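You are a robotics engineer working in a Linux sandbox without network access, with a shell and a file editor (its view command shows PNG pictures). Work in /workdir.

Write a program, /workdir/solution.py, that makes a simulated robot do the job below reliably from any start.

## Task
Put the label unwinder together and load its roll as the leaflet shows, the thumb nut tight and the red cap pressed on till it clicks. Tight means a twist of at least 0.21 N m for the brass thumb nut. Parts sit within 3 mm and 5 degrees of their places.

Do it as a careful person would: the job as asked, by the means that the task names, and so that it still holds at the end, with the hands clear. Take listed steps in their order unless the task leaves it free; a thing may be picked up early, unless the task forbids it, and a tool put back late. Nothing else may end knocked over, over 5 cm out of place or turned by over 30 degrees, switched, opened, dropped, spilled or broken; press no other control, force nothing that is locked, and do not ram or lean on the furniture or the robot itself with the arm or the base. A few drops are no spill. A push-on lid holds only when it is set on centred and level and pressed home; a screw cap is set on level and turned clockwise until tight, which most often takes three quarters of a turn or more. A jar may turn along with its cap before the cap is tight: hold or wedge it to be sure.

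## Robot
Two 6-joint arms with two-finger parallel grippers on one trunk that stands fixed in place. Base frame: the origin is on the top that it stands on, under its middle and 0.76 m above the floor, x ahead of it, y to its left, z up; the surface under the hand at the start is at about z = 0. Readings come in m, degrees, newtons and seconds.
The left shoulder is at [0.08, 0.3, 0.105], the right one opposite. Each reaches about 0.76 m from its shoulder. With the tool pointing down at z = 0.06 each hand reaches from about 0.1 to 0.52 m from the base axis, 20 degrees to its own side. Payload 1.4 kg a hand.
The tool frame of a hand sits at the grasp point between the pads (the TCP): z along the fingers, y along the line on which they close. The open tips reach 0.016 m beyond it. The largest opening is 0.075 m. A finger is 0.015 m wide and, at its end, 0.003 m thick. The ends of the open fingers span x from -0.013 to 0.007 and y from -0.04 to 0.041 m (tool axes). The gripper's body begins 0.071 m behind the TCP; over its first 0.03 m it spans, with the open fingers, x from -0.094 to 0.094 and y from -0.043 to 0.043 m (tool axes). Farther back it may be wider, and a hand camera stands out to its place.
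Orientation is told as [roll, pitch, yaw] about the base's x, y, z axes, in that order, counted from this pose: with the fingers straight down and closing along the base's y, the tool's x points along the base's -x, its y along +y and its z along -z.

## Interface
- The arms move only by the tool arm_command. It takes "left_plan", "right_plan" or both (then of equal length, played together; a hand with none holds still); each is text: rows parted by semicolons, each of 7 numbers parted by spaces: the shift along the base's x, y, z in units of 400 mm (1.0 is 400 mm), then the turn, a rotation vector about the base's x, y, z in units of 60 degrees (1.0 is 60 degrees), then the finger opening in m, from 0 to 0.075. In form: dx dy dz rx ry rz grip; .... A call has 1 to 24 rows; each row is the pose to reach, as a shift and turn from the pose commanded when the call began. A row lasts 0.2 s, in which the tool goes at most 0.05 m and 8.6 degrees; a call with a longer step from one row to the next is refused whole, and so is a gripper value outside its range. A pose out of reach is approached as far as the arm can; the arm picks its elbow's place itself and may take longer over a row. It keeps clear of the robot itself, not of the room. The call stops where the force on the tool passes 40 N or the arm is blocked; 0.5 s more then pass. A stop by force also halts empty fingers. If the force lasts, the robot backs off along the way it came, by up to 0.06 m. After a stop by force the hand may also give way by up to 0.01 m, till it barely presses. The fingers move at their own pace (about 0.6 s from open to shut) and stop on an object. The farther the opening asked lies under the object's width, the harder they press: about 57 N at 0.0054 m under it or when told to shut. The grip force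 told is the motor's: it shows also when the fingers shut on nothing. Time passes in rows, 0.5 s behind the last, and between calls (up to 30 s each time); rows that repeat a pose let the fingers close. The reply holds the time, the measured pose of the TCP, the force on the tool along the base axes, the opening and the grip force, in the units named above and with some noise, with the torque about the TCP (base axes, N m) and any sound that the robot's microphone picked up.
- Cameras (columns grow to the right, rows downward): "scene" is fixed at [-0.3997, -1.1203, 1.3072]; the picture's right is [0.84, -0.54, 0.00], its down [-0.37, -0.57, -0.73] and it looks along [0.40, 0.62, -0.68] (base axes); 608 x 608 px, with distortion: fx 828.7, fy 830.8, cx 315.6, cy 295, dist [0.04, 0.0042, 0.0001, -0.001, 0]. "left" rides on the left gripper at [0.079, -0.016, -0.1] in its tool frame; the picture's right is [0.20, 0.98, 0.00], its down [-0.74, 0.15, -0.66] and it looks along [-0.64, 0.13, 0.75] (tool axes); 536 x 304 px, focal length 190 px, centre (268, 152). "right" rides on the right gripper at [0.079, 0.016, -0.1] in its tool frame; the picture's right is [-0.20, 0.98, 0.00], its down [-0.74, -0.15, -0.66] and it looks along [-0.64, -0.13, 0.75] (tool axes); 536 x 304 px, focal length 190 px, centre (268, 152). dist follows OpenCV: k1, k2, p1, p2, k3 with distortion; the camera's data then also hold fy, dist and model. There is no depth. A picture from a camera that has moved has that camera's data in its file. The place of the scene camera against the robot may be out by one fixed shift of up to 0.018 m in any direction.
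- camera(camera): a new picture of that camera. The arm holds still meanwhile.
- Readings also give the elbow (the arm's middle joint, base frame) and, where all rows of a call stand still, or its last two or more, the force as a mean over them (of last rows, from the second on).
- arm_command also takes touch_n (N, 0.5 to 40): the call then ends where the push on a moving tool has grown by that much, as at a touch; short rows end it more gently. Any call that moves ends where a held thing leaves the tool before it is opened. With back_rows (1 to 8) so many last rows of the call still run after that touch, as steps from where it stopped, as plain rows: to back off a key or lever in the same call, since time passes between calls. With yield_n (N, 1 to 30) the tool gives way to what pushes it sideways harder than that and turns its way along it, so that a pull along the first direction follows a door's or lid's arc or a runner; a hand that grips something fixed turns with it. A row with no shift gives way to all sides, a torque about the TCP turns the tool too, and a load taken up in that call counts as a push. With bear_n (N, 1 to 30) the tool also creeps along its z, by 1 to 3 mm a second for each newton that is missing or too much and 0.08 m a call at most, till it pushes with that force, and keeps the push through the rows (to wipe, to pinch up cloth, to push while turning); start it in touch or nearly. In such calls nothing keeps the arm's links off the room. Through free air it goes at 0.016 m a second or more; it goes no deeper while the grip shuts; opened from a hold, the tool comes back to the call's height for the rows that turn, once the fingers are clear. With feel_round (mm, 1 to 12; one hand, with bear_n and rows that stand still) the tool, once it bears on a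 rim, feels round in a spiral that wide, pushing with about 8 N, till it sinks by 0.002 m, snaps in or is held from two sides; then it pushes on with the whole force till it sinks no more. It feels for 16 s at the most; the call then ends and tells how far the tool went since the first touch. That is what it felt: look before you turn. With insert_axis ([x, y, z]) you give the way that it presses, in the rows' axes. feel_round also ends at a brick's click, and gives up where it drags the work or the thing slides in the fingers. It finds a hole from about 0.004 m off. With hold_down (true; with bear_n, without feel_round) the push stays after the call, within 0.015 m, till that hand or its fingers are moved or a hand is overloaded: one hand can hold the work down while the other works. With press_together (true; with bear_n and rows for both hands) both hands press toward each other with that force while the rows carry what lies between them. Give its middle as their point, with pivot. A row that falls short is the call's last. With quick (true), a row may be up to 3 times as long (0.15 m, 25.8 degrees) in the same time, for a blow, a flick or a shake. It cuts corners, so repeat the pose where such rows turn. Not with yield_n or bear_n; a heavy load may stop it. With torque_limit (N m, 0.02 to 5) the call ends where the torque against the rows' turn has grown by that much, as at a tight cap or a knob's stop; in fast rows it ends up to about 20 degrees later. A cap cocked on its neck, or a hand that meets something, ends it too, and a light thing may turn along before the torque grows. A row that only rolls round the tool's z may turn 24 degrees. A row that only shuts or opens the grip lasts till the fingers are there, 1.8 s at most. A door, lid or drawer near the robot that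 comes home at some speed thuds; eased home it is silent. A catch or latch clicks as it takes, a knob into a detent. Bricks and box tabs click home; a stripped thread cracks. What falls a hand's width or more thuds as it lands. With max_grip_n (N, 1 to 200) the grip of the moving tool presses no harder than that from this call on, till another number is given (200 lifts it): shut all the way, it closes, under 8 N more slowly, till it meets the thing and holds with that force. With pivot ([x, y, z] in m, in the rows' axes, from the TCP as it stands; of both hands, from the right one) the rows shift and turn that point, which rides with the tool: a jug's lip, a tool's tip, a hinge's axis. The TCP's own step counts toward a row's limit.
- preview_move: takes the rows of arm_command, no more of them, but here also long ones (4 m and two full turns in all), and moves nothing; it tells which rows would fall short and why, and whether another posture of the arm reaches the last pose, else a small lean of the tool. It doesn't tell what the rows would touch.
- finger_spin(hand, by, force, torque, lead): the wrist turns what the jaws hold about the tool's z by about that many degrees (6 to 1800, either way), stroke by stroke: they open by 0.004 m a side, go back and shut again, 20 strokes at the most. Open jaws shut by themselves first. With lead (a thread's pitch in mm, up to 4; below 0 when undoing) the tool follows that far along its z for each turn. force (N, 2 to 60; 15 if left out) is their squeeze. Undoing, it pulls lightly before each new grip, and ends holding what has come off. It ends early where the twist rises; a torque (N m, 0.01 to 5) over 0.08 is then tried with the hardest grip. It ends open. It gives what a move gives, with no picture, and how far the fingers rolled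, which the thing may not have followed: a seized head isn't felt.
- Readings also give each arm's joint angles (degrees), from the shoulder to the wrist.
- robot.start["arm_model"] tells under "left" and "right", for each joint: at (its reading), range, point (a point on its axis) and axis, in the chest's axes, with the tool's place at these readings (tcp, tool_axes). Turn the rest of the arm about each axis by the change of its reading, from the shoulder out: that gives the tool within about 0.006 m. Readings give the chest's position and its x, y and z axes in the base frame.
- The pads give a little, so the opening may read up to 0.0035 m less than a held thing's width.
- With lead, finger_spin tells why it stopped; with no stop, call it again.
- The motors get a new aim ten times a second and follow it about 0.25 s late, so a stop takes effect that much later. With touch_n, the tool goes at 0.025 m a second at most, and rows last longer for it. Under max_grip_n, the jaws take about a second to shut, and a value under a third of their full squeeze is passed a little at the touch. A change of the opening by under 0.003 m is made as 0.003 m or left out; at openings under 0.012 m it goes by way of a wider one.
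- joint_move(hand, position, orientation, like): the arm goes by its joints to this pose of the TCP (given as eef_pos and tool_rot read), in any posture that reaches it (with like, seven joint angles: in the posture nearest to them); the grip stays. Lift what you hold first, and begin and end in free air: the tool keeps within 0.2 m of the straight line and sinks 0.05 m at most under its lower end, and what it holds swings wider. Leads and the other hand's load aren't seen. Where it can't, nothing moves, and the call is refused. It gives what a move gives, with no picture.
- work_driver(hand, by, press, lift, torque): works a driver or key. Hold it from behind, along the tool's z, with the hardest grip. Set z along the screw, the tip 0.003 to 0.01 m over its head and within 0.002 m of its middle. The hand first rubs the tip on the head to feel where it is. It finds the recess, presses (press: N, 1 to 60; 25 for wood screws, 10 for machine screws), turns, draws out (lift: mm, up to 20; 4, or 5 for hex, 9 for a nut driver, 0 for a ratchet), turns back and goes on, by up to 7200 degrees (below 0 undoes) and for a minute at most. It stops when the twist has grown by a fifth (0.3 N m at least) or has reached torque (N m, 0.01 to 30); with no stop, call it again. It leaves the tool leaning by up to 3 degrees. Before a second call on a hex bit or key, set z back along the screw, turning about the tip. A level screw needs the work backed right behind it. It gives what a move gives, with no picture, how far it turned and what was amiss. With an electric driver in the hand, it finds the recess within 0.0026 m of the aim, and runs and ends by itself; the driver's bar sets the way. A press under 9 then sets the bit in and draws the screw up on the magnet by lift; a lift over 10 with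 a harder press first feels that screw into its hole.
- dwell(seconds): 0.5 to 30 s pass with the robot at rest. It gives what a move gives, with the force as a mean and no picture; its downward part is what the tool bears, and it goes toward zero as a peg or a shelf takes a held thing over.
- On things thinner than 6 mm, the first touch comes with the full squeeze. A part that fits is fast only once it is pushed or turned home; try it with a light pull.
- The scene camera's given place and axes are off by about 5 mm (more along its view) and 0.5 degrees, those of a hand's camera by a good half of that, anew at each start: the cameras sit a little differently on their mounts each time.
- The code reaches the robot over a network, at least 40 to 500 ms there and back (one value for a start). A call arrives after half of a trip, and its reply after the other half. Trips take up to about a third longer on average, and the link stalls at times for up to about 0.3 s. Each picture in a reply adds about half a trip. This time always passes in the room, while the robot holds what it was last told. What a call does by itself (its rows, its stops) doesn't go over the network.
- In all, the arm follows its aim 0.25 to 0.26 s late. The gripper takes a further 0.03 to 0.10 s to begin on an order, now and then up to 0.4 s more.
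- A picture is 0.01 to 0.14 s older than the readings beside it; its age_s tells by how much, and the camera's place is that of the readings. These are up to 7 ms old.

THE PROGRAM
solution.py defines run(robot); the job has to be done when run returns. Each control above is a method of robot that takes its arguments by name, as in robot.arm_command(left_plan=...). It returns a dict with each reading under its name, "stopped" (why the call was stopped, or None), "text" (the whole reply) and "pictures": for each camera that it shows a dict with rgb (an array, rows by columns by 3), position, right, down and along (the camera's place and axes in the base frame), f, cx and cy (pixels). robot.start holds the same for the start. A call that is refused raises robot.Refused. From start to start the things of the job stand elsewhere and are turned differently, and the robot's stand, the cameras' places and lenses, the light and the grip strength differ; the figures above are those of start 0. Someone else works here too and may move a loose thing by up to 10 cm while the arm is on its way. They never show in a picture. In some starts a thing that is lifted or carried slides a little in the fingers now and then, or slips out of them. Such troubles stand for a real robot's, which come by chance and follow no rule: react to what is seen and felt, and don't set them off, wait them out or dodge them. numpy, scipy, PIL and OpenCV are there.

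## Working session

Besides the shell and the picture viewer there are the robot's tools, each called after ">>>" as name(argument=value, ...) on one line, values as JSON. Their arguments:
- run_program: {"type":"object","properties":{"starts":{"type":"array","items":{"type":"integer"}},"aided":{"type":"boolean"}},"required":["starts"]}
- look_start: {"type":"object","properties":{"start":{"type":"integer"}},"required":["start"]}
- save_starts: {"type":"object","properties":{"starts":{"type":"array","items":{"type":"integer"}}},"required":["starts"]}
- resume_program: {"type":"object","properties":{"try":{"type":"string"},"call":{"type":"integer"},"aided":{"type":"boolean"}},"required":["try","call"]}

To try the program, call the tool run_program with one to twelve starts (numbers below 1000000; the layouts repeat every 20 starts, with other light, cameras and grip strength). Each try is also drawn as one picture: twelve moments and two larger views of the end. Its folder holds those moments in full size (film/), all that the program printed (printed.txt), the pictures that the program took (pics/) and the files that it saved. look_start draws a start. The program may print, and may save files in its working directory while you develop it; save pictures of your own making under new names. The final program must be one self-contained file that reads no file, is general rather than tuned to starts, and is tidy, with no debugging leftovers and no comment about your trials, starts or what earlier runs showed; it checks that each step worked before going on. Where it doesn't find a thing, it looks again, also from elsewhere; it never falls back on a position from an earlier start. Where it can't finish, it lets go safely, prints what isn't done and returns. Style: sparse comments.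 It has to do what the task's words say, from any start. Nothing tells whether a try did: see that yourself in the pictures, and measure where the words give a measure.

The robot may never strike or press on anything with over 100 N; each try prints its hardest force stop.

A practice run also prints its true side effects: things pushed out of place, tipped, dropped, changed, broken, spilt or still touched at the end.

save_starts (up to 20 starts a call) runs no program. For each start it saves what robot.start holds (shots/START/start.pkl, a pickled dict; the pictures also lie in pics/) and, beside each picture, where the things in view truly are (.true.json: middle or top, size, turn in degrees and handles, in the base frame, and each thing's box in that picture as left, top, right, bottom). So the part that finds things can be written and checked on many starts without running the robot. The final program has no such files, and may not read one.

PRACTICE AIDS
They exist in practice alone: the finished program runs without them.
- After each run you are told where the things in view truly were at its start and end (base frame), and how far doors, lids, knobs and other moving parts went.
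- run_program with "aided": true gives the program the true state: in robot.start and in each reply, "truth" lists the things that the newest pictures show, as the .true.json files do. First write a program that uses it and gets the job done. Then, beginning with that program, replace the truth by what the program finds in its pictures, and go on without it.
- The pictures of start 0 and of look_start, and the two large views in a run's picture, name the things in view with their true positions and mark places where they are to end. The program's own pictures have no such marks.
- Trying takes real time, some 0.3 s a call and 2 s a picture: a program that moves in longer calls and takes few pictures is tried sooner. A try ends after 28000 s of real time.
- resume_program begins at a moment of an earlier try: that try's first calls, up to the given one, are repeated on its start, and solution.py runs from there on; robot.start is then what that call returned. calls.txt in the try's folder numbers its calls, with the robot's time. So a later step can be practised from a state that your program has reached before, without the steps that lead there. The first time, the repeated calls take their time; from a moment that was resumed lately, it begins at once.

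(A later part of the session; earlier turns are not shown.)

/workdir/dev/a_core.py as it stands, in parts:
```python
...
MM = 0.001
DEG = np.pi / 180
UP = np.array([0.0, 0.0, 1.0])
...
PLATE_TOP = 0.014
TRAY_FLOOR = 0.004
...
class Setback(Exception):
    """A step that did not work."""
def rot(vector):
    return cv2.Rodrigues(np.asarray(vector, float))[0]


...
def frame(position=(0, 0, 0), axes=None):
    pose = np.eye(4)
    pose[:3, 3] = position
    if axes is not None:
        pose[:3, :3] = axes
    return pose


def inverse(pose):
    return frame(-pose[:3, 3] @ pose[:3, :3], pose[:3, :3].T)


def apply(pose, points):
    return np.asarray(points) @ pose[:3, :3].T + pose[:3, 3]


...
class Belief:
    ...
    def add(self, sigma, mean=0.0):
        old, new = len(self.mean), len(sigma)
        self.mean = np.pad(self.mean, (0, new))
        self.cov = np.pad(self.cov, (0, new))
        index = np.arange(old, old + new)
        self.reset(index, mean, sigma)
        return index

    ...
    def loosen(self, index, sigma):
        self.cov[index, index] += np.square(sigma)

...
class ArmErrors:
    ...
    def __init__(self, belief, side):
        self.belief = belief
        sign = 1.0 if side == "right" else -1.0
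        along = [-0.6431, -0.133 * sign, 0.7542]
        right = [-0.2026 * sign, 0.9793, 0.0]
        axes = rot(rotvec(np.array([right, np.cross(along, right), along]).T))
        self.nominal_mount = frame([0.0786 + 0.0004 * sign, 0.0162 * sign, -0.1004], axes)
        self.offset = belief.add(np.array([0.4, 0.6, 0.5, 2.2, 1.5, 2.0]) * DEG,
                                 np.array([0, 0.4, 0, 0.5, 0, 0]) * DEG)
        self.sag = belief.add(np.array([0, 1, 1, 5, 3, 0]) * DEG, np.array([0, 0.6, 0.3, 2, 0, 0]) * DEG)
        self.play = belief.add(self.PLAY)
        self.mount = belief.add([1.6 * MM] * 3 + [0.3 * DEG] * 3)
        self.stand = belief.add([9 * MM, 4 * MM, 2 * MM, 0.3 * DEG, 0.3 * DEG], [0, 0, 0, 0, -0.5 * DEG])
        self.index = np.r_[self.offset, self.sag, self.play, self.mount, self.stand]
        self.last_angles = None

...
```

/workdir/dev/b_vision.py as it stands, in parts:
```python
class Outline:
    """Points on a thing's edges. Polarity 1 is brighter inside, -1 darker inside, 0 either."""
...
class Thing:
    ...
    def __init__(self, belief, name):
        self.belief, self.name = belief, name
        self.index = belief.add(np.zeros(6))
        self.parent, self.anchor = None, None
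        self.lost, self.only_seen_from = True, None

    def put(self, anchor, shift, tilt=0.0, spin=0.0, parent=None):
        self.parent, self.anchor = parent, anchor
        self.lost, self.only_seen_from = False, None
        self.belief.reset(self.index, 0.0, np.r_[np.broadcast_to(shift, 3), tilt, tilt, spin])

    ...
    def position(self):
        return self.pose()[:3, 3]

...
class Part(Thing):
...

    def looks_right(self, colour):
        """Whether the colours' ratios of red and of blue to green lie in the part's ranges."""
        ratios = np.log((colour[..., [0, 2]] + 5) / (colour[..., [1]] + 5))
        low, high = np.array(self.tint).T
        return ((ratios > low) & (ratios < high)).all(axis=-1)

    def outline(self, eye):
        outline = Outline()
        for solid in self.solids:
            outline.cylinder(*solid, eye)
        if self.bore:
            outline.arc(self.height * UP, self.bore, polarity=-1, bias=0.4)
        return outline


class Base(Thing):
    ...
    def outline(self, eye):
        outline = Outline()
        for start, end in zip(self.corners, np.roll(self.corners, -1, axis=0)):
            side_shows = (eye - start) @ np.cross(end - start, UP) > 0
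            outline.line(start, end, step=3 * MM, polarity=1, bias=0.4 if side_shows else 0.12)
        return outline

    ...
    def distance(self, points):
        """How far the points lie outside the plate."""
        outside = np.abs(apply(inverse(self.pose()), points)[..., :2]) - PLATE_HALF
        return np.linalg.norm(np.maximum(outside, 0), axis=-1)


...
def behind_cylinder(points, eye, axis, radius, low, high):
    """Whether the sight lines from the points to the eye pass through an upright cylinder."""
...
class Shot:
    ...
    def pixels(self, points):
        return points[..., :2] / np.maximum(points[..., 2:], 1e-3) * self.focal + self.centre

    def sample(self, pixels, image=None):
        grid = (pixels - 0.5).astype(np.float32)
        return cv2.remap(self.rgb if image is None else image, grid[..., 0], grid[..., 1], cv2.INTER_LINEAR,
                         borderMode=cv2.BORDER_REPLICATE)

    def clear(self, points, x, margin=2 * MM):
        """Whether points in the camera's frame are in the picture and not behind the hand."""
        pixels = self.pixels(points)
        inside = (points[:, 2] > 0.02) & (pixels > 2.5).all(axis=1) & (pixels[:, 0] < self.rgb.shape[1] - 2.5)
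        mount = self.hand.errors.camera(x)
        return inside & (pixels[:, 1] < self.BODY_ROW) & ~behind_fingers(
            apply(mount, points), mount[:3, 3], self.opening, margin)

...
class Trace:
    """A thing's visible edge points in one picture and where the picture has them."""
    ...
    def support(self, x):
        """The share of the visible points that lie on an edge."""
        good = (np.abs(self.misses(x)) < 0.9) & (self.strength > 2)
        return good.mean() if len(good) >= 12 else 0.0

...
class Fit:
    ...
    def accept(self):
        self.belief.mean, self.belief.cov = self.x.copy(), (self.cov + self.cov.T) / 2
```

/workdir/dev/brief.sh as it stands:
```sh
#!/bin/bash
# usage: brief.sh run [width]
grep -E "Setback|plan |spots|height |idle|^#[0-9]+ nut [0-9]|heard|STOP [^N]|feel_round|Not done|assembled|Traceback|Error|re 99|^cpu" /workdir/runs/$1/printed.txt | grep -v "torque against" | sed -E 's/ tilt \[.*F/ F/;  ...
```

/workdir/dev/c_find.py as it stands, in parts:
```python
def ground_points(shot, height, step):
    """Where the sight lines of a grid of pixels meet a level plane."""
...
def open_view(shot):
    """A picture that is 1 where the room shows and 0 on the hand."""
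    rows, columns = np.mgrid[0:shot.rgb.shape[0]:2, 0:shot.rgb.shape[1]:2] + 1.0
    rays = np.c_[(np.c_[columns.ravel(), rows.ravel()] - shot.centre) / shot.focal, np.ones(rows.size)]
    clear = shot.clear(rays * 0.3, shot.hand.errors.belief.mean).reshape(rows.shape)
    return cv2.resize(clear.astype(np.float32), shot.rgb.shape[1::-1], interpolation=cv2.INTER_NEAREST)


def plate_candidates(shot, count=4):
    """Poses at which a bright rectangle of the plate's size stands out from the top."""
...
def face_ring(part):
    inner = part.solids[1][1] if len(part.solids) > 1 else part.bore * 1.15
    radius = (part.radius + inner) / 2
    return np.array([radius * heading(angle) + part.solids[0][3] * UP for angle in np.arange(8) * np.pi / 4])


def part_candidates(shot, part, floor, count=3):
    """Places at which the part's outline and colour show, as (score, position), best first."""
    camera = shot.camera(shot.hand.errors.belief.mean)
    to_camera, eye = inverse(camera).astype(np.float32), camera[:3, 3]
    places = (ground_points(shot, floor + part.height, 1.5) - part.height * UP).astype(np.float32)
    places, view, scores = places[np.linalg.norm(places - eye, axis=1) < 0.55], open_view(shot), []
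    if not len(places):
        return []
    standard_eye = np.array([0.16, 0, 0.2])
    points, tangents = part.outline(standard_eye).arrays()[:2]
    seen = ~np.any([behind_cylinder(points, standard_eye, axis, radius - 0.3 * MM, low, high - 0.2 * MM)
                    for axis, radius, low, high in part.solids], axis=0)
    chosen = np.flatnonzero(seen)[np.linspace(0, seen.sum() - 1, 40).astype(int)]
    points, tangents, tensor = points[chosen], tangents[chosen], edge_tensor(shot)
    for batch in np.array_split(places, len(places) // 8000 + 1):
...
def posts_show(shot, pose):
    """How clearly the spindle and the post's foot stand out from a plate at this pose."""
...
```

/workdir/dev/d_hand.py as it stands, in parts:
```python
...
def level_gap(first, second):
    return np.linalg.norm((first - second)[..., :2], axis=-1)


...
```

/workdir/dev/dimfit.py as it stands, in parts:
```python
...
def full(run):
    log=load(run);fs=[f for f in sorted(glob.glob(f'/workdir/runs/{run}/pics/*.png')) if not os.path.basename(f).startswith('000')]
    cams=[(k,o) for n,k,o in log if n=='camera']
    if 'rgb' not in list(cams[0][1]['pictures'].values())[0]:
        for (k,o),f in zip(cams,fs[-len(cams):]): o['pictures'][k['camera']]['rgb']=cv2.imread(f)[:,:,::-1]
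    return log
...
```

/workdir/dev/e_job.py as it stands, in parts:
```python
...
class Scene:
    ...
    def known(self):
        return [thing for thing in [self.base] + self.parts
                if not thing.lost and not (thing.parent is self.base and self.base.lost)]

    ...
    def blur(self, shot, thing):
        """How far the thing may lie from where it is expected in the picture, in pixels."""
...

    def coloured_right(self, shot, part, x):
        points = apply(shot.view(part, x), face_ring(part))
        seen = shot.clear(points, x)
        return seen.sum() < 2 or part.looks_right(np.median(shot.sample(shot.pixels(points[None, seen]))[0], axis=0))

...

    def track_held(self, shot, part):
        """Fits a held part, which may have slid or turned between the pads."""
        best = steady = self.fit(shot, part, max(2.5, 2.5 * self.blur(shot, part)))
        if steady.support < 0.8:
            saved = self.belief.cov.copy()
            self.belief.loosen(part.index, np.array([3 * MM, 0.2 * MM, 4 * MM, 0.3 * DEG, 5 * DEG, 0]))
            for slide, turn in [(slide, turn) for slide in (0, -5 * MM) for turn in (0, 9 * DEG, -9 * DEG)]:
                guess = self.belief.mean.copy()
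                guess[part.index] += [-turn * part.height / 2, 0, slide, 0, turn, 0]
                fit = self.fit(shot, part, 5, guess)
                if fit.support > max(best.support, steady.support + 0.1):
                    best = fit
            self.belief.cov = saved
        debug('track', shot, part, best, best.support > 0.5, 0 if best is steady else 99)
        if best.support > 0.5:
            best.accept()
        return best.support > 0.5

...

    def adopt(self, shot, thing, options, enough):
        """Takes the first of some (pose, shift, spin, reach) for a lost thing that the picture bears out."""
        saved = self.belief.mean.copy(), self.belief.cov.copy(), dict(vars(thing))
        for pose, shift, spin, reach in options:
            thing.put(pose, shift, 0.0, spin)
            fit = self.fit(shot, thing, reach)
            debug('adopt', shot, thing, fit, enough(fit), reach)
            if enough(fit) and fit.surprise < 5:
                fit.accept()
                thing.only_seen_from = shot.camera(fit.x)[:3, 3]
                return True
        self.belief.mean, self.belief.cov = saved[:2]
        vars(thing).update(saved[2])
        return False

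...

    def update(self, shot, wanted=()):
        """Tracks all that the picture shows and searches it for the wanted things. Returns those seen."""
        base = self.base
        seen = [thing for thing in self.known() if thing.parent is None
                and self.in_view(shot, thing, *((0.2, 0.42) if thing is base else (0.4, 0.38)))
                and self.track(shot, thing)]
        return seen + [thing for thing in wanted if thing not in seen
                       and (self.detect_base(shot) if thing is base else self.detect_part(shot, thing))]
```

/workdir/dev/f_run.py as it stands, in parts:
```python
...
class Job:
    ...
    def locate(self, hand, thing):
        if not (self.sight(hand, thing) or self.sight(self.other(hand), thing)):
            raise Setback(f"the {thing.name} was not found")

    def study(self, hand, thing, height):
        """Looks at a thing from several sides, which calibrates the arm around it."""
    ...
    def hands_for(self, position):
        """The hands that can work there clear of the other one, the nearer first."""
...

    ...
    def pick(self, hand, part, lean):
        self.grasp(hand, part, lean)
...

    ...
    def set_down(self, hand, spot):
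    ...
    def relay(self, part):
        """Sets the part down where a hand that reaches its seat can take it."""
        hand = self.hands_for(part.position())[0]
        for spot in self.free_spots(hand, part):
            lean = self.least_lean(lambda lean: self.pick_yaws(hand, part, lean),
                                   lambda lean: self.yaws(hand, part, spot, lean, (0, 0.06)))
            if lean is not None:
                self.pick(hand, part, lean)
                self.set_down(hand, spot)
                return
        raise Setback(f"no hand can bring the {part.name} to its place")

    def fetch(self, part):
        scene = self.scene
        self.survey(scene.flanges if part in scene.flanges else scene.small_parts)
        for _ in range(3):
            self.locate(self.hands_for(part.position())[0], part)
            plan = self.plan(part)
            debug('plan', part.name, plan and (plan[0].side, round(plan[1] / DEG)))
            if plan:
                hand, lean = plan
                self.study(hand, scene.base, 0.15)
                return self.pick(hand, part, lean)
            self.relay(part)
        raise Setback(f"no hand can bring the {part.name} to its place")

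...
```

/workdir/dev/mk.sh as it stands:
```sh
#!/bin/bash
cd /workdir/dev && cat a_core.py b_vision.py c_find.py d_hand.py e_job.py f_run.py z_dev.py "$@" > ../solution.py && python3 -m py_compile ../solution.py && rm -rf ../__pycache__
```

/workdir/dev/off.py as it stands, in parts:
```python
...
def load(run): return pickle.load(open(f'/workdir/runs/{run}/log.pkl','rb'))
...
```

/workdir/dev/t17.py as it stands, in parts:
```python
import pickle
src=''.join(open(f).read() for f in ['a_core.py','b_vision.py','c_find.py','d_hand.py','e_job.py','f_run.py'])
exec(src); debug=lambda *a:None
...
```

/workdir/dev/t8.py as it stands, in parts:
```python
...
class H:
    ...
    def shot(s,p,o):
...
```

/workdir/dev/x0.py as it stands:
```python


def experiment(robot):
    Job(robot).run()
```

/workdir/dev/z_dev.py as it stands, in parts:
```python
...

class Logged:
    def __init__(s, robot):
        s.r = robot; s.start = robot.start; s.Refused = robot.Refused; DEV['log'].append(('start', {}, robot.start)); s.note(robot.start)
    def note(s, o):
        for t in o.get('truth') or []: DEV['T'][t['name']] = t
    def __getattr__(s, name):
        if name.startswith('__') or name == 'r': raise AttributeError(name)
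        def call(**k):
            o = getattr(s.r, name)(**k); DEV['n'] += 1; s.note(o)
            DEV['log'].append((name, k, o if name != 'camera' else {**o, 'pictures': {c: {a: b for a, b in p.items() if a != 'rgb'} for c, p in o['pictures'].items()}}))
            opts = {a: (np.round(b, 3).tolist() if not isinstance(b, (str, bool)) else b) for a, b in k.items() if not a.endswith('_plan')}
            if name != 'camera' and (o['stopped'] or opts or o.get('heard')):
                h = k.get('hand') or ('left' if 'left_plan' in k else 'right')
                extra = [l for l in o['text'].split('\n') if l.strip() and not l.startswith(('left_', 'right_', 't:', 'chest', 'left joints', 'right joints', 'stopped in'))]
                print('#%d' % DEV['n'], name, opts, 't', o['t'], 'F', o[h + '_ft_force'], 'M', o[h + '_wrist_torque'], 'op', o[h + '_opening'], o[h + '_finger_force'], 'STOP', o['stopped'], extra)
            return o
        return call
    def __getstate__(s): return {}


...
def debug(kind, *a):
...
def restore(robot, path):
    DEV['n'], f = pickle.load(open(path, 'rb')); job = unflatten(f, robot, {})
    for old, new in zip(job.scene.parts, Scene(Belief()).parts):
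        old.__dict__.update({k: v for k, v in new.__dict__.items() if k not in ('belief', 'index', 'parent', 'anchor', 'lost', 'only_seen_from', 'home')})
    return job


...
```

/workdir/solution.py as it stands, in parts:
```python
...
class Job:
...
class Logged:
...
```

```bash
cd /workdir/dev && cat > ed.py <<'E'
def sub(path, old, new, count=1):
    s=open(path).read()
    assert s.count(old)>=1, (path, old)
    assert count!=1 or s.count(old)==1, (path, old, s.count(old))
    open(path,'w').write(s.replace(old,new))
def cut(path, start, end, new):
    s=open(path).read()
    assert s.count(start)==1, (path, start, s.count(start))
    i=s.index(start); j=s.index(end,i) if end else len(s)
    open(path,'w').write(s[:i]+new+s[j:])
E
python3 - <<'E'
from ed import *
sub('a_core.py','[9 * MM, 4 * MM, 2 * MM, 0.3 * DEG','[15 * MM, 5 * MM, 2 * MM, 0.3 * DEG')
sub('b_vision.py','self.lost, self.only_seen_from = True, None','self.lost, self.only_seen_from, self.seen_by = True, None, set()')
sub('b_vision.py','self.lost, self.only_seen_from = False, None','self.lost, self.only_seen_from, self.seen_by = False, None, set()')
cut('b_vision.py','    def looks_right','    def outline(self, eye):\n        outline = Outline()\n        for solid','''    def looks_right(self, colour, glare=215):
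        """Whether the colours' ratios of red and of blue to green fit the part. Glare may bleach them."""
        ratios = np.log((colour[..., [0, 2]] + 5) / (colour[..., [1]] + 5))
        low, high = np.array(self.tint).T
        bleached = (ratios > np.minimum(low, -0.1)) & (ratios < np.maximum(high, 0.1))
        return np.where(colour.max(axis=-1, keepdims=True) > glare, bleached, (ratios > low) & (ratios < high)).all(axis=-1)

''')
cut('c_find.py','def part_candidates','    if not len(places)','''def part_candidates(shot, part, places, count=3):
    """The places at which the part's outline and colour show best, each with a score."""
    camera = shot.camera(shot.hand.errors.belief.mean)
    to_camera, eye = inverse(camera).astype(np.float32), camera[:3, 3]
    places, view, scores = places[np.linalg.norm(places - eye, axis=1) < 0.55].astype(np.float32), open_view(shot), []
''')
cut('e_job.py','    def coloured_right','    def track_held','''    def coloured_right(self, shot, part, x, **options):
        points = apply(shot.view(part, x), face_ring(part))
        seen = shot.clear(points, x)
        colours = shot.sample(shot.pixels(points[None]))[0, seen]
        return seen.sum() < 2 or part.looks_right(np.median(colours, axis=0), **options)

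    def convincing(self, shot, thing, fit, expected_here):
        if thing is self.base:
            enough = fit.support > 0.7 if expected_here else fit.support > 0.92 and fit.share > 0.55
        elif self.coloured_right(shot, thing, fit.x, glare=255):
            enough = fit.support > (0.6 if expected_here else 0.68)
        else:
            enough = fit.support > (0.7 if expected_here else 0.85) and self.coloured_right(shot, thing, fit.x)
        return enough and fit.surprise < 5

    def candidates(self, shot, thing):
        """Poses at which the picture may show the thing."""
        if thing is self.base:
            return plate_candidates(shot)
        floors = {TRAY_FLOOR} | {top for top, _ in self.ledges(np.zeros((1, 3)), thing)}
        places = np.vstack([ground_points(shot, floor + thing.height, 1.5) - thing.height * UP for floor in floors])
        tops = np.max([np.where(inside, top, TRAY_FLOOR) for top, inside in self.ledges(places, thing)]
                      + [np.full(len(places), TRAY_FLOOR)], axis=0)
        eye, poses = shot.camera(self.belief.mean)[:3, 3], []
        others = [other for other in self.known() if other is not thing and other.parent is not shot.hand]
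        for score, place in part_candidates(shot, thing, places[np.abs(places[:, 2] - tops) < 0.1 * MM]):
            taken = False
            for other in others:
                face, local_eye = apply(inverse(other.pose()), [place + thing.height * UP, eye])
                taken |= any(behind_cylinder(face[None], local_eye, *solid)[0] for solid in other.solids)
            debug('cand', thing.name, score, place, taken)
            if score > 0.42 and not taken:
                poses.append(frame(place))
        return poses

    def ledges(self, places, part):
        """The plate and the flanges on it, each as its height and which of the places lie over it."""
        if not self.base.lost:
            yield PLATE_TOP, self.base.distance(places) == 0
            for flange in self.flanges:
                if flange.parent is self.base and flange is not part:
                    yield flange.seat.rest + 3 * MM, level_gap(places, flange.position()) < flange.radius

    def track(self, shot, thing):
        """Fits a thing where it is expected."""
        reach = np.clip(2.5 * self.blur(shot, thing), 2.5, 14)
        sure, fit = reach < 6, self.fit(shot, thing, reach)
        if fit.surprise > 4 and fit.support > 0.75:
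            self.belief.loosen(thing.index[:3], np.array([3, 3, 0 if thing is self.base else 2]) * MM)
            fit = self.fit(shot, thing, reach)
        if not sure and not self.convincing(shot, thing, fit, sure):
            for pose in self.candidates(shot, thing):
                shift = (pose[:3, 3] - thing.position()) @ thing.anchor[:3, :3]
                if np.linalg.norm(shift) < 0.07:
                    guess = self.belief.mean.copy()
                    guess[thing.index[:2]] += shift[:2]
                    fit = max(fit, self.fit(shot, thing, 12 if thing is self.base else 4, guess),
                              key=lambda option: option.support)
        good = self.convincing(shot, thing, fit, sure)
        debug('track', shot, thing, fit, good, reach)
        if good:
            fit.accept()
            thing.seen_by.add(shot.hand.side)
            eye = shot.camera(fit.x)[:3, 3]
            if thing.only_seen_from is not None and np.linalg.norm(eye - thing.only_seen_from) > 0.025:
                thing.only_seen_from = None
        elif fit.support < 0.35 and fit.share > 0.6 and sure:
            thing.lost = True
        return good

''')
cut('e_job.py','    def adopt(','    def update(','''    def adopt(self, shot, thing, poses, reach):
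        """Takes the first of the poses for a lost thing that the picture bears out."""
        saved = self.belief.mean.copy(), self.belief.cov.copy(), dict(vars(thing))
        for pose in poses:
            if thing is self.base:
                thing.put(pose, [0.04, 0.04, 0], spin=10 * DEG)
            else:
                thing.put(pose, [0.04, 0.04, 2.5 * MM])
            fit = self.fit(shot, thing, reach)
            good = self.convincing(shot, thing, fit, False)
            debug('adopt', shot, thing, fit, good, reach)
            if good:
                fit.accept()
                thing.only_seen_from = shot.camera(fit.x)[:3, 3]
                return True
        self.belief.mean, self.belief.cov = saved[:2]
        vars(thing).update(saved[2])
        return False

    def detect(self, shot, thing):
        base = self.base
        if thing is not base:
            return self.adopt(shot, thing, self.candidates(shot, thing), 3)
        if not self.adopt(shot, base, self.candidates(shot, base), 12):
            return False
        poses, scores = [base.pose() @ frame(axes=rot(UP * turn)) for turn in (0, np.pi)], []
        for pose in poses:
            base.put(pose, 0.0)
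            x, mounted = self.belief.mean, [part for part in self.parts if part.parent is base]
            scores.append(posts_show(shot, pose)
                          + sum(Trace(shot, part, self.known(), x, 1.5).support(x) for part in mounted))
        debug('posts', scores)
        base.lost = True
        return abs(scores[1] - scores[0]) > 0.12 and self.adopt(shot, base, [poses[np.argmax(scores)]], 2)

''')
cut('e_job.py','        return seen + [thing for thing in wanted',None,'''        return seen + [thing for thing in wanted if thing not in seen and self.detect(shot, thing)]
''')
cut('f_run.py','''        for _ in range(3):
            self.locate(self.hands_for(part.position())[0], part)''','''        raise Setback(f"no hand can bring the {part.name} to its place")

    # Fitting''','''        hand = self.hands_for(part.position())[0]
        for _ in range(3):
            self.locate(hand, part)
            plan = self.plan(part)
            debug('plan', part.name, plan and (plan[0].side, round(plan[1] / DEG)))
            if plan:
                hand, lean = plan
                self.study(hand, scene.base, 0.15)
                for thing in (scene.base, part):
                    if hand.side not in thing.seen_by:
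                        self.locate(hand, thing)
                return self.pick(hand, part, lean)
            hand = self.other(self.relay(part))
''')
sub('f_run.py','''        """Sets the part down where a hand that reaches its seat can take it."""''','''        """Sets the part down where both hands reach it. Returns the hand that did so."""''')
sub('f_run.py','''                self.set_down(hand, spot)
                return
''','''                self.set_down(hand, spot)
                return hand
''')
sub('z_dev.py',"'only_seen_from', 'home')","'only_seen_from', 'home', 'seen_by')")
E
./mk.sh x0.py && echo ok && cat t17.py | head -20
```

```text
ok
import pickle
src=''.join(open(f).read() for f in ['a_core.py','b_vision.py','c_find.py','d_hand.py','e_job.py','f_run.py'])
exec(src); debug=lambda *a:None
class R: start=pickle.load(open('/workdir/shots/19/start.pkl','rb'))
job=Job(R); h=job.right
print((h.chain.limits/DEG).round(0))
for z in (.175,.15,.13,.09,.03):
    print('z',z)
    for r in (.08,.1,.12,.14,.16,.18,.22,.3,.38,.44,.5):
        ok=[l for l in range(-20,41,5) if h.reaches(h.polar_pose(r,0,z,l*DEG))]
        print('  r',r,(min(ok),max(ok)) if ok else None,end='')
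    print()
```

```bash
cd /workdir/dev && ls ../runs/017_start4/pics | sed -n 6,12p && cat > replay.py <<'E'
# usage: replay.py run [max_calls]; feeds a run's logged replies to the current build until the calls differ
import sys, os, pickle, cv2, glob
run=sys.argv[1]; top=int(sys.argv[2]) if len(sys.argv)>2 else 10**9
log=pickle.load(open(f'/workdir/runs/{run}/log.pkl','rb'))
pics=sorted(f for f in glob.glob(f'/workdir/runs/{run}/pics/*.png') if not os.path.basename(f).startswith('000'))
os.makedirs('/tmp/rp',exist_ok=True); os.chdir('/tmp/rp')
class Done(BaseException): pass
class Fake:
    start=log[0][2]; n=0; p=0
    class Refused(Exception): pass
    def __getattr__(s,name):
        def call(**k):
            s.n+=1
            if s.n>=len(log) or s.n>top or log[s.n][0]!=name or any(a.endswith('_plan') and a not in log[s.n][1] for a in k): print('DIVERGED at',s.n,name); raise Done
            o=log[s.n][2]
            if name=='camera':
                o['pictures'][k['camera']]['rgb']=cv2.imread(pics[s.p])[:,:,::-1]; s.p+=1
            return o
        return call
exec(open('/workdir/solution.py').read())
try: Job(Logged(Fake())).run()
except Done: pass
E
for r in 017_start4 017_start3 017_start2; do python3 replay.py $r 140 2>&1 | grep -v "cand" | tail -7 | cut -c1-150; done
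```

```text
000_scene.png
005_right.json
005_right.png
008_right.json
008_right.png
010_right.json
010_right.png
#24 track label roll OK sup 0.97 sh 0.50 su 1.0 re 2.5 [ 336.9 -550.7    5.2] true [0.317, -0.547, 0.025] 0
#24 track guide roller OK sup 0.92 sh 1.00 su 1.4 re 2.5 [ 318.3 -634.3    4.3] true [0.299, -0.63, 0.029] 0
#24 track red cap OK sup 0.99 sh 1.00 su 0.8 re 2.5 [ 201.8 -574.2    4.9] true [0.183, -0.571, 0.012] 0
#26 track brake collar OK sup 0.94 sh 1.00 su 3.2 re 2.5 [ 251.6 -520.9    4.9] true [0.232, -0.518, 0.01] 0
#26 track guide roller OK sup 0.89 sh 0.58 su 0.7 re 2.5 [ 318.1 -634.8    4. ] true [0.299, -0.63, 0.029] 0
#26 track red cap OK sup 0.98 sh 0.97 su 1.0 re 2.5 [ 201.6 -574.3    4.8] true [0.183, -0.571, 0.012] 0
DIVERGED at 28 arm_command
#4 adopt base OK sup 0.97 sh 0.85 su 1.4 re 12.0 [ 178.9 -133.1    0. ] true [0.188, -0.141, 0.053] 0
#4 posts [np.float32(0.012174845), np.float32(0.5567744)]
#4 adopt base OK sup 0.99 sh 0.85 su 0.0 re 2.0 [ 178.8 -133.1    0. ] true [0.188, -0.141, 0.053] 0
DIVERGED at 6 arm_command
#23 track base OK sup 1.00 sh 0.22 su 1.2 re 2.5 [ 243.  -149.1    0. ] true [0.258, -0.152, 0.053] 0
#23 track brake collar OK sup 0.98 sh 1.00 su 3.2 re 2.5 [ 211.6 -431.9    7.7] true [0.228, -0.433, 0.01] 0
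#23 track label roll OK sup 0.96 sh 0.63 su 1.4 re 2.5 [ 301.7 -443.2    7.1] true [0.317, -0.445, 0.025] 0
#23 track thumb nut OK sup 0.90 sh 1.00 su 1.2 re 2.5 [ 231.  -513.2    8.4] true [0.247, -0.515, 0.012] 0
#23 track red cap OK sup 0.93 sh 1.00 su 1.4 re 2.5 [ 174.5 -494.9    7.9] true [0.19, -0.496, 0.012] 0
#23 plan brake collar ('right', 0)
DIVERGED at 25 arm_command
```

```bash
cd /workdir/dev && python3 - <<'E'
from ed import *
sub('z_dev.py','''class Logged:''','''import builtins
def print(*a):
    with open('debug.txt', 'a') as f: builtins.print(*a, file=f)
    if str(a[0]).startswith(('Not done', 'The unwinder')): builtins.print(*a)


class Logged:''')
sub('brief.sh','printed.txt','debug.txt')
sub('brief.sh','grep -v "torque against"','grep -v "torque_limit\\|heard: snap\\|^cpu"')
sub('replay.py',"try: Job(","print=builtins.print\ntry: Job(")
E
cat > sum.sh <<'E'
#!/bin/bash
# one compact summary per run folder
for d in /workdir/runs/$1_start*; do echo "== $(basename $d): $(grep -E ' plan ' $d/debug.txt | sed -E "s/.*\('(.).*', ([0-9]+)\)/\1\2/; s/.*None/-/" | tr '\n' ' ') | $(grep ' height ' $d/debug.txt | awk '{printf "%.0f ", $NF}') | re99 $(grep -c 're 99' $d/debug.txt) fails $(grep -c 'track.*FAIL' $d/debug.txt) feel $(grep -c feel_round $d/debug.txt)"; grep -B1 -E "Setback|Traceback|Not done" $d/debug.txt | awk '/^#/{n=$1} /Setback|Traceback|Not done/{print "   " n, $0}' | cut -c1-140 | head -${2:-12}; done
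E
chmod +x sum.sh; ./mk.sh x0.py && echo ok
```

```text
ok
```

>>> run_program(starts=[3,4,11,14,15,16,18,19], aided=true)

```text
start 3: the program ran to its end; ended at 705 s after 403 calls; force stops 0; side effects: none; picture: runs/018_start3/film.png
truly, at the start (base frame, m): unwinder base middle [0.188, -0.141, 0.053], turned -14.0 degrees; brake collar middle [0.378, -0.515, 0.01], turned -83.0 degrees; blue hub flange middle [0.289, 0.188, 0.017], turned -84.0 degrees; blank label roll middle [0.468, -0.509, 0.025], turned -83.0 degrees; orange top flange middle [0.416, 0.202, 0.013], turned -84.0 degrees; guide roller middle [0.483, -0.593, 0.029], turned -83.0 degrees; brass thumb nut middle [0.412, -0.591, 0.012], turned -83.0 degrees; red post cap middle [0.353, -0.583, 0.012], turned -83.0 degrees; left end divider middle [0.495, 0.344, 0.045], turned -91.0 degrees; flange tray middle [0.353, 0.195, 0.005], turned -84.0 degrees; status card middle [0.238, -0.735, 0.033], turned -90.0 degrees; unwinder parts tray middle [0.418, -0.555, 0.01], turned -83.0 degrees; in-progress sign stand middle [0.299, -0.735, 0.026], turned -90.0 degrees; status card middle [0.652, 0.229, 0.033], turned -91.0 degrees; tall carton middle [0.367, 0.595, 0.143], turned -97.0 degrees; pending sign stand middle [0.713, 0.228, 0.026], turned -91.0 degrees
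truly, at the end (base frame, m): unwinder base middle [0.188, -0.141, 0.053], turned -14.0 degrees; blue hub flange middle [0.155, -0.132, 0.039], turned -140.0 degrees; blank label roll middle [0.155, -0.133, 0.05], turned -13.0 degrees; orange top flange middle [0.154, -0.132, 0.079], turned -148.0 degrees; guide roller middle [0.249, -0.177, 0.051], turned -14.0 degrees; brass thumb nut middle [0.154, -0.132, 0.096], turned 86.0 degrees; red post cap middle [0.249, -0.177, 0.086], turned -4.0 degrees; flange tray middle [0.353, 0.195, 0.005], turned -84.0 degrees; left end divider middle [0.495, 0.344, 0.045], turned -91.0 degrees; unwinder parts tray middle [0.418, -0.555, 0.01], turned -83.0 degrees; tall carton middle [0.367, 0.595, 0.143], turned -97.0 degrees; status card middle [0.238, -0.735, 0.033], turned -90.0 degrees; in-progress sign stand middle [0.299, -0.735, 0.026], turned -90.0 degrees; label unwinder leaflet middle [0.495, -0.199, 0.133], turned -97.0 degrees; status card middle [0.438, -0.735, 0.033], turned -90.0 degrees; status card middle [0.652, 0.229, 0.033], turned -91.0 degrees
The unwinder is assembled.

start 4: the program ran to its end; ended at 1740 s after 1046 calls; force stops 0; side effects: none; picture: runs/018_start4/film.png
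truly, at the start (base frame, m): unwinder base middle [0.299, -0.199, 0.053], turned -167.0 degrees; brake collar middle [0.232, -0.518, 0.01], turned -106.0 degrees; blue hub flange middle [0.3, 0.146, 0.017], turned -95.0 degrees; blank label roll middle [0.317, -0.547, 0.025], turned -106.0 degrees; orange top flange middle [0.428, 0.134, 0.013], turned -95.0 degrees; guide roller middle [0.299, -0.63, 0.029], turned -106.0 degrees; brass thumb nut middle [0.234, -0.601, 0.012], turned -106.0 degrees; red post cap middle [0.183, -0.571, 0.012], turned -106.0 degrees; left end divider middle [0.445, 0.294, 0.045], turned -91.0 degrees; label unwinder leaflet middle [0.545, -0.216, 0.133], turned -89.0 degrees; flange tray middle [0.364, 0.14, 0.005], turned -95.0 degrees; status card middle [0.602, 0.179, 0.033], turned -91.0 degrees; tall carton middle [0.317, 0.545, 0.143], turned -97.0 degrees; pending sign stand middle [0.663, 0.178, 0.026], turned -91.0 degrees; flat carton middle [0.623, 0.506, 0.053], turned -100.0 degrees; unwinder parts tray middle [0.253, -0.571, 0.01], turned -106.0 degrees
truly, at the end (base frame, m): unwinder base middle [0.299, -0.199, 0.053], turned -167.0 degrees; blue hub flange middle [0.333, -0.192, 0.039], turned 174.0 degrees; blank label roll middle [0.334, -0.192, 0.05], turned -50.0 degrees; orange top flange middle [0.333, -0.191, 0.079], turned 168.0 degrees; guide roller middle [0.228, -0.195, 0.051], turned -1.0 degrees; brass thumb nut middle [0.333, -0.191, 0.096], turned -38.0 degrees; red post cap middle [0.183, -0.57, 0.012], turned -106.0 degrees; unwinder parts tray middle [0.254, -0.57, 0.01], turned -106.0 degrees; left end divider middle [0.445, 0.294, 0.045], turned -91.0 degrees; tall carton middle [0.317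, 0.545, 0.143], turned -97.0 degrees; flange tray middle [0.364, 0.14, 0.005], turned -95.0 degrees; status card middle [0.188, -0.785, 0.033], turned -90.0 degrees; in-progress sign stand middle [0.249, -0.785, 0.026], turned -90.0 degrees; status card middle [0.602, 0.179, 0.033], turned -91.0 degrees; label unwinder leaflet middle [0.545, -0.216, 0.133], turned -89.0 degrees; status card middle [0.388, -0.785, 0.033], turned -90.0 degrees
Not done: guide roller, red cap.

start 11: the program ran to its end; ended at 782 s after 460 calls; force stops 0; side effects: none; picture: runs/018_start11/film.png
truly, at the start (base frame, m): unwinder base middle [0.294, -0.21, 0.053], turned 75.0 degrees; brake collar middle [0.324, -0.493, 0.01], turned -76.0 degrees; blue hub flange middle [0.338, 0.199, 0.017], turned -93.0 degrees; blank label roll middle [0.413, -0.475, 0.025], turned -76.0 degrees; orange top flange middle [0.465, 0.192, 0.013], turned -93.0 degrees; guide roller middle [0.438, -0.557, 0.029], turned -76.0 degrees; brass thumb nut middle [0.368, -0.564, 0.012], turned -76.0 degrees; red post cap middle [0.308, -0.564, 0.012], turned -76.0 degrees; left end divider middle [0.495, 0.344, 0.045], turned -91.0 degrees; flange tray middle [0.402, 0.196, 0.005], turned -93.0 degrees; unwinder parts tray middle [0.369, -0.528, 0.01], turned -76.0 degrees; status card middle [0.238, -0.735, 0.033], turned -90.0 degrees; in-progress sign stand middle [0.299, -0.735, 0.026], turned -90.0 degrees; status card middle [0.652, 0.229, 0.033], turned -91.0 degrees; tall carton middle [0.367, 0.595, 0.143], turned -97.0 degrees; pending sign stand middle [0.713, 0.228, 0.026], turned -91.0 degrees
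truly, at the end (base frame, m): unwinder base middle [0.294, -0.21, 0.053], turned 75.0 degrees; blue hub flange middle [0.286, -0.244, 0.039], turned 134.0 degrees; blank label roll middle [0.286, -0.244, 0.05], turned -36.0 degrees; orange top flange middle [0.285, -0.244, 0.079], turned 68.0 degrees; guide roller middle [0.331, -0.15, 0.051], turned -33.0 degrees; brass thumb nut middle [0.285, -0.244, 0.096], turned -58.0 degrees; red post cap middle [0.331, -0.15, 0.086], turned 0.0 degrees; flange tray middle [0.402, 0.196, 0.005], turned -93.0 degrees; unwinder parts tray middle [0.369, -0.527, 0.01], turned -76.0 degrees; left end divider middle [0.495, 0.344, 0.045], turned -91.0 degrees; tall carton middle [0.367, 0.595, 0.143], turned -97.0 degrees; status card middle [0.238, -0.735, 0.033], turned -90.0 degrees; in-progress sign stand middle [0.299, -0.735, 0.026], turned -90.0 degrees; status card middle [0.438, -0.735, 0.033], turned -90.0 degrees; status card middle [0.652, 0.229, 0.033], turned -91.0 degrees
The unwinder is assembled.

start 14: the program ran to its end; ended at 260 s after 167 calls; force stops 0; side effects: none; picture: runs/018_start14/film.png
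truly, at the start (base frame, m): unwinder base middle [0.2, -0.008, 0.053], turned 177.0 degrees; brake collar middle [0.316, -0.306, 0.01], turned -69.0 degrees; blue hub flange middle [0.285, 0.386, 0.017], turned -89.0 degrees; blank label roll middle [0.402, -0.279, 0.025], turned -69.0 degrees; orange top flange middle [0.413, 0.388, 0.013], turned -89.0 degrees; guide roller middle [0.437, -0.357, 0.029], turned -69.0 degrees; brass thumb nut middle [0.368, -0.372, 0.012], turned -69.0 degrees; red post cap middle [0.308, -0.379, 0.012], turned -69.0 degrees; unwinder parts tray middle [0.365, -0.336, 0.01], turned -69.0 degrees; flange tray middle [0.349, 0.387, 0.005], turned -89.0 degrees; label unwinder leaflet middle [0.528, 0.033, 0.133], turned -74.0 degrees; status card middle [0.438, -0.535, 0.033], turned -90.0 degrees; done sign stand middle [0.499, -0.535, 0.026], turned -90.0 degrees; in-progress sign stand middle [0.299, -0.535, 0.026], turned -90.0 degrees; spare lane divider middle [0.515, -0.625, 0.045], turned -90.0 degrees; status card middle [0.638, -0.535, 0.033], turned -90.0 degrees
truly, at the end (base frame, m): unwinder base middle [0.2, -0.008, 0.053], turned 177.0 degrees; blue hub flange middle [0.236, -0.01, 0.039], turned -167.0 degrees; blank label roll middle [0.407, -0.277, 0.025], turned -72.0 degrees; orange top flange middle [0.413, 0.388, 0.013], turned -89.0 degrees; guide roller middle [0.437, -0.357, 0.029], turned -70.0 degrees; brass thumb nut middle [0.368, -0.372, 0.012], turned -70.0 degrees; red post cap middle [0.308, -0.378, 0.012], turned -70.0 degrees; status card middle [0.238, -0.535, 0.033], turned -90.0 degrees; in-progress sign stand middle [0.299, -0.535, 0.026], turned -90.0 degrees; flange tray middle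 [0.349, 0.387, 0.005], turned -89.0 degrees; unwinder parts tray middle [0.365, -0.335, 0.01], turned -70.0 degrees; status card middle [0.438, -0.535, 0.033], turned -90.0 degrees; done sign stand middle [0.499, -0.535, 0.026], turned -90.0 degrees; left end divider middle [0.495, 0.544, 0.045], turned -91.0 degrees; label unwinder leaflet middle [0.528, 0.033, 0.133], turned -74.0 degrees; spare lane divider middle [0.515, -0.625, 0.045], turned -90.0 degrees
Not done: label roll, orange top flange, thumb nut, guide roller, red cap.

start 15: the program ran to its end; ended at 933 s after 604 calls; force stops 0; side effects: none; picture: runs/018_start15/film.png
truly, at the start (base frame, m): unwinder base middle [0.205, -0.145, 0.053], turned -63.0 degrees; brake collar middle [0.258, -0.427, 0.01], turned -88.0 degrees; blue hub flange middle [0.259, 0.218, 0.017], turned -90.0 degrees; blank label roll middle [0.348, -0.429, 0.025], turned -88.0 degrees; orange top flange middle [0.387, 0.217, 0.013], turned -90.0 degrees; guide roller middle [0.356, -0.514, 0.029], turned -88.0 degrees; brass thumb nut middle [0.286, -0.506, 0.012], turned -88.0 degrees; red post cap middle [0.228, -0.493, 0.012], turned -88.0 degrees; left end divider middle [0.445, 0.394, 0.045], turned -91.0 degrees; unwinder parts tray middle [0.295, -0.471, 0.01], turned -88.0 degrees; flange tray middle [0.323, 0.218, 0.005], turned -90.0 degrees; status card middle [0.188, -0.685, 0.033], turned -90.0 degrees; in-progress sign stand middle [0.249, -0.685, 0.026], turned -90.0 degrees; status card middle [0.602, 0.279, 0.033], turned -91.0 degrees; status card middle [0.388, -0.685, 0.033], turned -90.0 degrees; pending sign stand middle [0.663, 0.278, 0.026], turned -91.0 degrees
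truly, at the end (base frame, m): unwinder base middle [0.205, -0.145, 0.053], turned -63.0 degrees; brake collar middle [0.189, -0.114, 0.02], turned -18.0 degrees; blue hub flange middle [0.259, 0.218, 0.017], turned -90.0 degrees; blank label roll middle [0.348, -0.429, 0.025], turned -88.0 degrees; orange top flange middle [0.387, 0.217, 0.013], turned -90.0 degrees; guide roller middle [0.356, -0.514, 0.029], turned -88.0 degrees; brass thumb nut middle [0.286, -0.506, 0.012], turned -88.0 degrees; red post cap middle [0.228, -0.493, 0.012], turned -88.0 degrees; flange tray middle [0.323, 0.218, 0.005], turned -90.0 degrees; unwinder parts tray middle [0.295, -0.471, 0.01], turned -88.0 degrees; left end divider middle [0.445, 0.394, 0.045], turned -91.0 degrees; status card middle [0.188, -0.685, 0.033], turned -90.0 degrees; in-progress sign stand middle [0.249, -0.685, 0.026], turned -90.0 degrees; tall carton middle [0.317, 0.645, 0.143], turned -97.0 degrees; status card middle [0.388, -0.685, 0.033], turned -90.0 degrees; status card middle [0.602, 0.279, 0.033], turned -91.0 degrees
Not done: blue hub flange, label roll, orange top flange, thumb nut, guide roller, red cap.

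start 16: the program ran to its end; ended at 679 s after 472 calls; force stops 0; side effects: none; picture: runs/018_start16/film.png
truly, at the start (base frame, m): unwinder base middle [0.337, -0.051, 0.053], turned -47.0 degrees; brake collar middle [0.405, -0.369, 0.01], turned -85.0 degrees; blue hub flange middle [0.299, 0.255, 0.017], turned -96.0 degrees; blank label roll middle [0.495, -0.367, 0.025], turned -85.0 degrees; orange top flange middle [0.427, 0.243, 0.013], turned -96.0 degrees; guide roller middle [0.506, -0.452, 0.029], turned -85.0 degrees; brass thumb nut middle [0.436, -0.447, 0.012], turned -85.0 degrees; red post cap middle [0.377, -0.437, 0.012], turned -85.0 degrees; flange tray middle [0.363, 0.249, 0.005], turned -96.0 degrees; status card middle [0.238, -0.635, 0.033], turned -90.0 degrees; in-progress sign stand middle [0.299, -0.635, 0.026], turned -90.0 degrees; left end divider middle [0.495, 0.444, 0.045], turned -91.0 degrees; unwinder parts tray middle [0.443, -0.412, 0.01], turned -85.0 degrees; status card middle [0.438, -0.635, 0.033], turned -90.0 degrees; status card middle [0.652, 0.329, 0.033], turned -91.0 degrees; done sign stand middle [0.499, -0.635, 0.026], turned -90.0 degrees
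truly, at the end (base frame, m): unwinder base middle [0.337, -0.051, 0.053], turned -47.0 degrees; blue hub flange middle [0.313, -0.025, 0.039], turned -133.0 degrees; blank label roll middle [0.314, -0.026, 0.05], turned -8.0 degrees; orange top flange middle [0.313, -0.026, 0.079], turned -116.0 degrees; guide roller middle [0.37, -0.113, 0.051], turned -36.0 degrees; brass thumb nut middle [0.313, -0.025, 0.096], turned 27.0 degrees; red post cap middle [0.369, -0.114, 0.086], turned -32.0 degrees; flange tray middle [0.363, 0.249, 0.005], turned -96.0 degrees; status card middle [0.238, -0.635, 0.033], turned -90.0 degrees; in-progress sign stand middle [0.299, -0.635, 0.026], turned -90.0 degrees; unwinder parts tray middle [0.443, -0.411, 0.01], turned -86.0 degrees; left end divider middle [0.495, 0.444, 0.045], turned -91.0 degrees; status card middle [0.438, -0.635, 0.033], turned -90.0 degrees; done sign stand middle [0.499, -0.635, 0.026], turned -90.0 degrees; tall carton middle [0.367, 0.695, 0.143], turned -97.0 degrees; status card middle [0.652, 0.329, 0.033], turned -91.0 degrees
The unwinder is assembled.

start 18: the program ran to its end; ended at 944 s after 564 calls; force stops 0; side effects: none; picture: runs/018_start18/film.png
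truly, at the start (base frame, m): unwinder base middle [0.285, -0.255, 0.053], turned 104.0 degrees; brake collar middle [0.388, -0.524, 0.01], turned -97.0 degrees; blue hub flange middle [0.269, 0.145, 0.017], turned -90.0 degrees; blank label roll middle [0.477, -0.54, 0.025], turned -97.0 degrees; orange top flange middle [0.397, 0.145, 0.013], turned -90.0 degrees; guide roller middle [0.472, -0.625, 0.029], turned -97.0 degrees; brass thumb nut middle [0.403, -0.607, 0.012], turned -97.0 degrees; red post cap middle [0.347, -0.585, 0.012], turned -97.0 degrees; left end divider middle [0.495, 0.294, 0.045], turned -91.0 degrees; status card middle [0.238, -0.785, 0.033], turned -90.0 degrees; flange tray middle [0.333, 0.145, 0.005], turned -90.0 degrees; in-progress sign stand middle [0.299, -0.785, 0.026], turned -90.0 degrees; unwinder parts tray middle [0.417, -0.573, 0.01], turned -97.0 degrees; tall carton middle [0.367, 0.545, 0.143], turned -97.0 degrees; status card middle [0.652, 0.179, 0.033], turned -91.0 degrees; status card middle [0.438, -0.785, 0.033], turned -90.0 degrees
truly, at the end (base frame, m): unwinder base middle [0.285, -0.255, 0.053], turned 104.0 degrees; blue hub flange middle [0.292, -0.289, 0.039], turned -162.0 degrees; blank label roll middle [0.292, -0.289, 0.05], turned -68.0 degrees; orange top flange middle [0.293, -0.289, 0.079], turned 175.0 degrees; guide roller middle [0.289, -0.184, 0.051], turned -72.0 degrees; brass thumb nut middle [0.293, -0.289, 0.096], turned -68.0 degrees; red post cap middle [0.288, -0.184, 0.086], turned -17.0 degrees; flange tray middle [0.333, 0.145, 0.005], turned -90.0 degrees; left end divider middle [0.495, 0.294, 0.045], turned -91.0 degrees; unwinder parts tray middle [0.417, -0.573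, 0.01], turned -97.0 degrees; status card middle [0.238, -0.785, 0.033], turned -90.0 degrees; in-progress sign stand middle [0.299, -0.785, 0.026], turned -90.0 degrees
The unwinder is assembled.

start 19: the program ran to its end; ended at 703 s after 399 calls; force stops 0; side effects: none; picture: runs/018_start19/film.png
truly, at the start (base frame, m): unwinder base middle [0.211, -0.051, 0.053], turned 38.0 degrees; brake collar middle [0.224, -0.345, 0.01], turned -89.0 degrees; blue hub flange middle [0.241, 0.334, 0.017], turned -105.0 degrees; blank label roll middle [0.314, -0.348, 0.025], turned -89.0 degrees; orange top flange middle [0.365, 0.3, 0.013], turned -105.0 degrees; guide roller middle [0.321, -0.432, 0.029], turned -89.0 degrees; brass thumb nut middle [0.251, -0.424, 0.012], turned -89.0 degrees; red post cap middle [0.192, -0.41, 0.012], turned -89.0 degrees; unwinder parts tray middle [0.26, -0.389, 0.01], turned -89.0 degrees; flange tray middle [0.303, 0.317, 0.005], turned -105.0 degrees; in-progress sign stand middle [0.249, -0.585, 0.026], turned -90.0 degrees; status card middle [0.188, -0.585, 0.033], turned -90.0 degrees; status card middle [0.388, -0.585, 0.033], turned -90.0 degrees; done sign stand middle [0.449, -0.585, 0.026], turned -90.0 degrees; left end divider middle [0.445, 0.494, 0.045], turned -91.0 degrees; status card middle [0.602, 0.379, 0.033], turned -91.0 degrees
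truly, at the end (base frame, m): unwinder base middle [0.211, -0.051, 0.053], turned 38.0 degrees; blue hub flange middle [0.183, -0.072, 0.039], turned 147.0 degrees; blank label roll middle [0.183, -0.071, 0.05], turned -14.0 degrees; orange top flange middle [0.184, -0.072, 0.079], turned -178.0 degrees; guide roller middle [0.277, -0.024, 0.051], turned -9.0 degrees; brass thumb nut middle [0.183, -0.072, 0.096], turned -11.0 degrees; flange tray middle [0.303, 0.317, 0.005], turned -105.0 degrees; unwinder parts tray middle [0.26, -0.389, 0.01], turned -89.0 degrees; status card middle [0.188, -0.585, 0.033], turned -90.0 degrees; in-progress sign stand middle [0.249, -0.585, 0.026], turned -90.0 degrees; status card middle [0.388, -0.585, 0.033], turned -90.0 degrees; left end divider middle [0.445, 0.494, 0.045], turned -91.0 degrees; done sign stand middle [0.449, -0.585, 0.026], turned -90.0 degrees; spare lane divider middle [0.465, -0.675, 0.045], turned -90.0 degrees; status card middle [0.602, 0.379, 0.033], turned -91.0 degrees; spare lane divider middle [0.465, -0.725, 0.045], turned -90.0 degrees
The unwinder is assembled.
```

```bash
cd /workdir/dev && ./sum.sh 018
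```

```text
== 018_start11: r0 r0 - r0 r0 - r0 r0 r10 r0  | 16 28 30 73 97 90 28 80  | re99 1 fails 1 feel 0
   #31 Setback: the brake collar is not where it was.
== 018_start14: r5 r5 l5 r5  | 15 27  | re99 2 fails 1 feel 1
   #30 Setback: the brake collar is not where it was.
   #138 Setback: no hand pose to set the label roll down.
   #140 Setback: no hand pose to set the label roll down.
   #142 Setback: no hand pose to set the label roll down.
   #144 Setback: no hand pose to set the label roll down.
   #146 Setback: no hand pose to set the label roll down.
   #148 Setback: no hand pose to set the label roll down.
   #150 Setback: no hand pose to set the label roll down.
   #152 Setback: no hand pose to set the label roll down.
   #154 Setback: no hand pose to set the label roll down.
   #156 Setback: no hand pose to set the label roll down.
   #158 Setback: no hand pose to set the label roll down.
== 018_start15: r0  | 15  | re99 0 fails 63 feel 0
   #93 Setback: the blue hub flange was not found.
   #139 Setback: the blue hub flange was not found.
   #183 Setback: the blue hub flange was not found.
   #228 Setback: the blue hub flange was not found.
   #272 Setback: the blue hub flange was not found.
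   #364 Setback: the blue hub flange was not found.
   #410 Setback: the blue hub flange was not found.
   #456 Setback: the blue hub flange was not found.
   #503 Setback: the blue hub flange was not found.
   #602 Setback: the blue hub flange was not found.
   #602 Not done: blue hub flange, label roll, orange top flange, thumb nut, guide roller, red cap.
== 018_start16: r0 l10 r0 l10 r0 r10 r0  | 18 15 27 30 73 97 89 27 80  | re99 0 fails 18 feel 0
   #187 Setback: the base is not where it was.
   #205 Setback: the base is not where it was.
== 018_start18: r0 - r0 r15 - r0 r10 r20 r20 r0  | 18 29 29 72 97 90 29 81  | re99 5 fails 1 feel 0
   #390 Setback: the guide roller is not where it was.
   #421 Setback: the guide roller was not found.
   #453 Setback: the guide roller was not found.
   #486 Setback: the guide roller was not found.
== 018_start19: r0 l10 r0 l10 r0 r0 r0  | 15 28 30 73 98 90 30 80  | re99 0 fails 0 feel 1
== 018_start3: r0 l15 r5 l15 r0 r20 r0  | 17 27 29 72 97 89 28 79  | re99 4 fails 4 feel 0
== 018_start4: r5 - r5 r5 - r5 r5 r10  | 18 29 30 72 97 89  | re99 6 fails 9 feel 0
   #406 Setback: the guide roller slipped out of the fingers.
   #485 Setback: the guide roller was not found.
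   #556 Setback: the guide roller was not found.
   #625 Setback: the guide roller was not found.
   #695 Setback: the guide roller was not found.
   #763 Setback: the guide roller was not found.
   #833 Setback: the guide roller was not found.
   #904 Setback: the guide roller was not found.
   #973 Setback: the guide roller was not found.
   #1045 Setback: the guide roller was not found.
   #1045 Not done: guide roller, red cap.
```

```bash
cd /workdir/runs/018_start14 && awk -F'[# ]' '($2>=114 && $2<=140)' debug.txt | grep -E "roll |Setback|STOP [^N]|feel|spots" | grep -v "cand\|guide" | cut -c1-200 | head -40
```

```text
#126 track label roll OK sup 0.96 sh 1.00 su 1.9 re 2.5 [ 411.5 -287.6    4.7] true [0.403, -0.279, 0.025] 0
#126 plan label roll ('right', 5)
#128 track label roll OK sup 0.97 sh 1.00 su 2.7 re 2.5 [ 411.3 -287.8    4.5] true [0.403, -0.279, 0.025] 0
#130 track label roll OK sup 0.97 sh 1.00 su 1.6 re 2.5 [ 411.3 -287.9    4.3] true [0.403, -0.279, 0.025] 0
#132 track label roll OK sup 0.94 sh 1.00 su 1.1 re 2.5 [ 411.3 -287.9    4.3] true [0.403, -0.279, 0.025] 0
#134 track label roll OK sup 0.91 sh 0.90 su 0.9 re 0.0 [ 411.2 -288.3    4.8] true [0.403, -0.279, 0.025] 0 inhand [-1.4 -0.1 22. ] [-0.2 -0.4]
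#134 held label roll [-1.4 -0.1 22. ] dx [ 0.2 -0.1  0.3] [-0.2 -0.4  0. ] op 0.056 26.9 F [-0.8 -0.2  1.1]
#136 track label roll OK sup 0.90 sh 0.90 su 0.6 re 0.0 [ 410.8 -288.4   57.7] true [0.402, -0.279, 0.078] 1 inhand [-1.4 -0.1 22. ] [-0.2 -0.5]
#136 held label roll [-1.4 -0.1 22. ] dx [ 0.2 -0.1  0.3] [-0.2 -0.5  0. ] op 0.056 27.2 F [-1.1 -0.4 -1. ]
#138 spots 1 [0.32 0.1  0.  ] 0.1
#140 spots 1 [0.32 0.1  0.  ] 0.1
```

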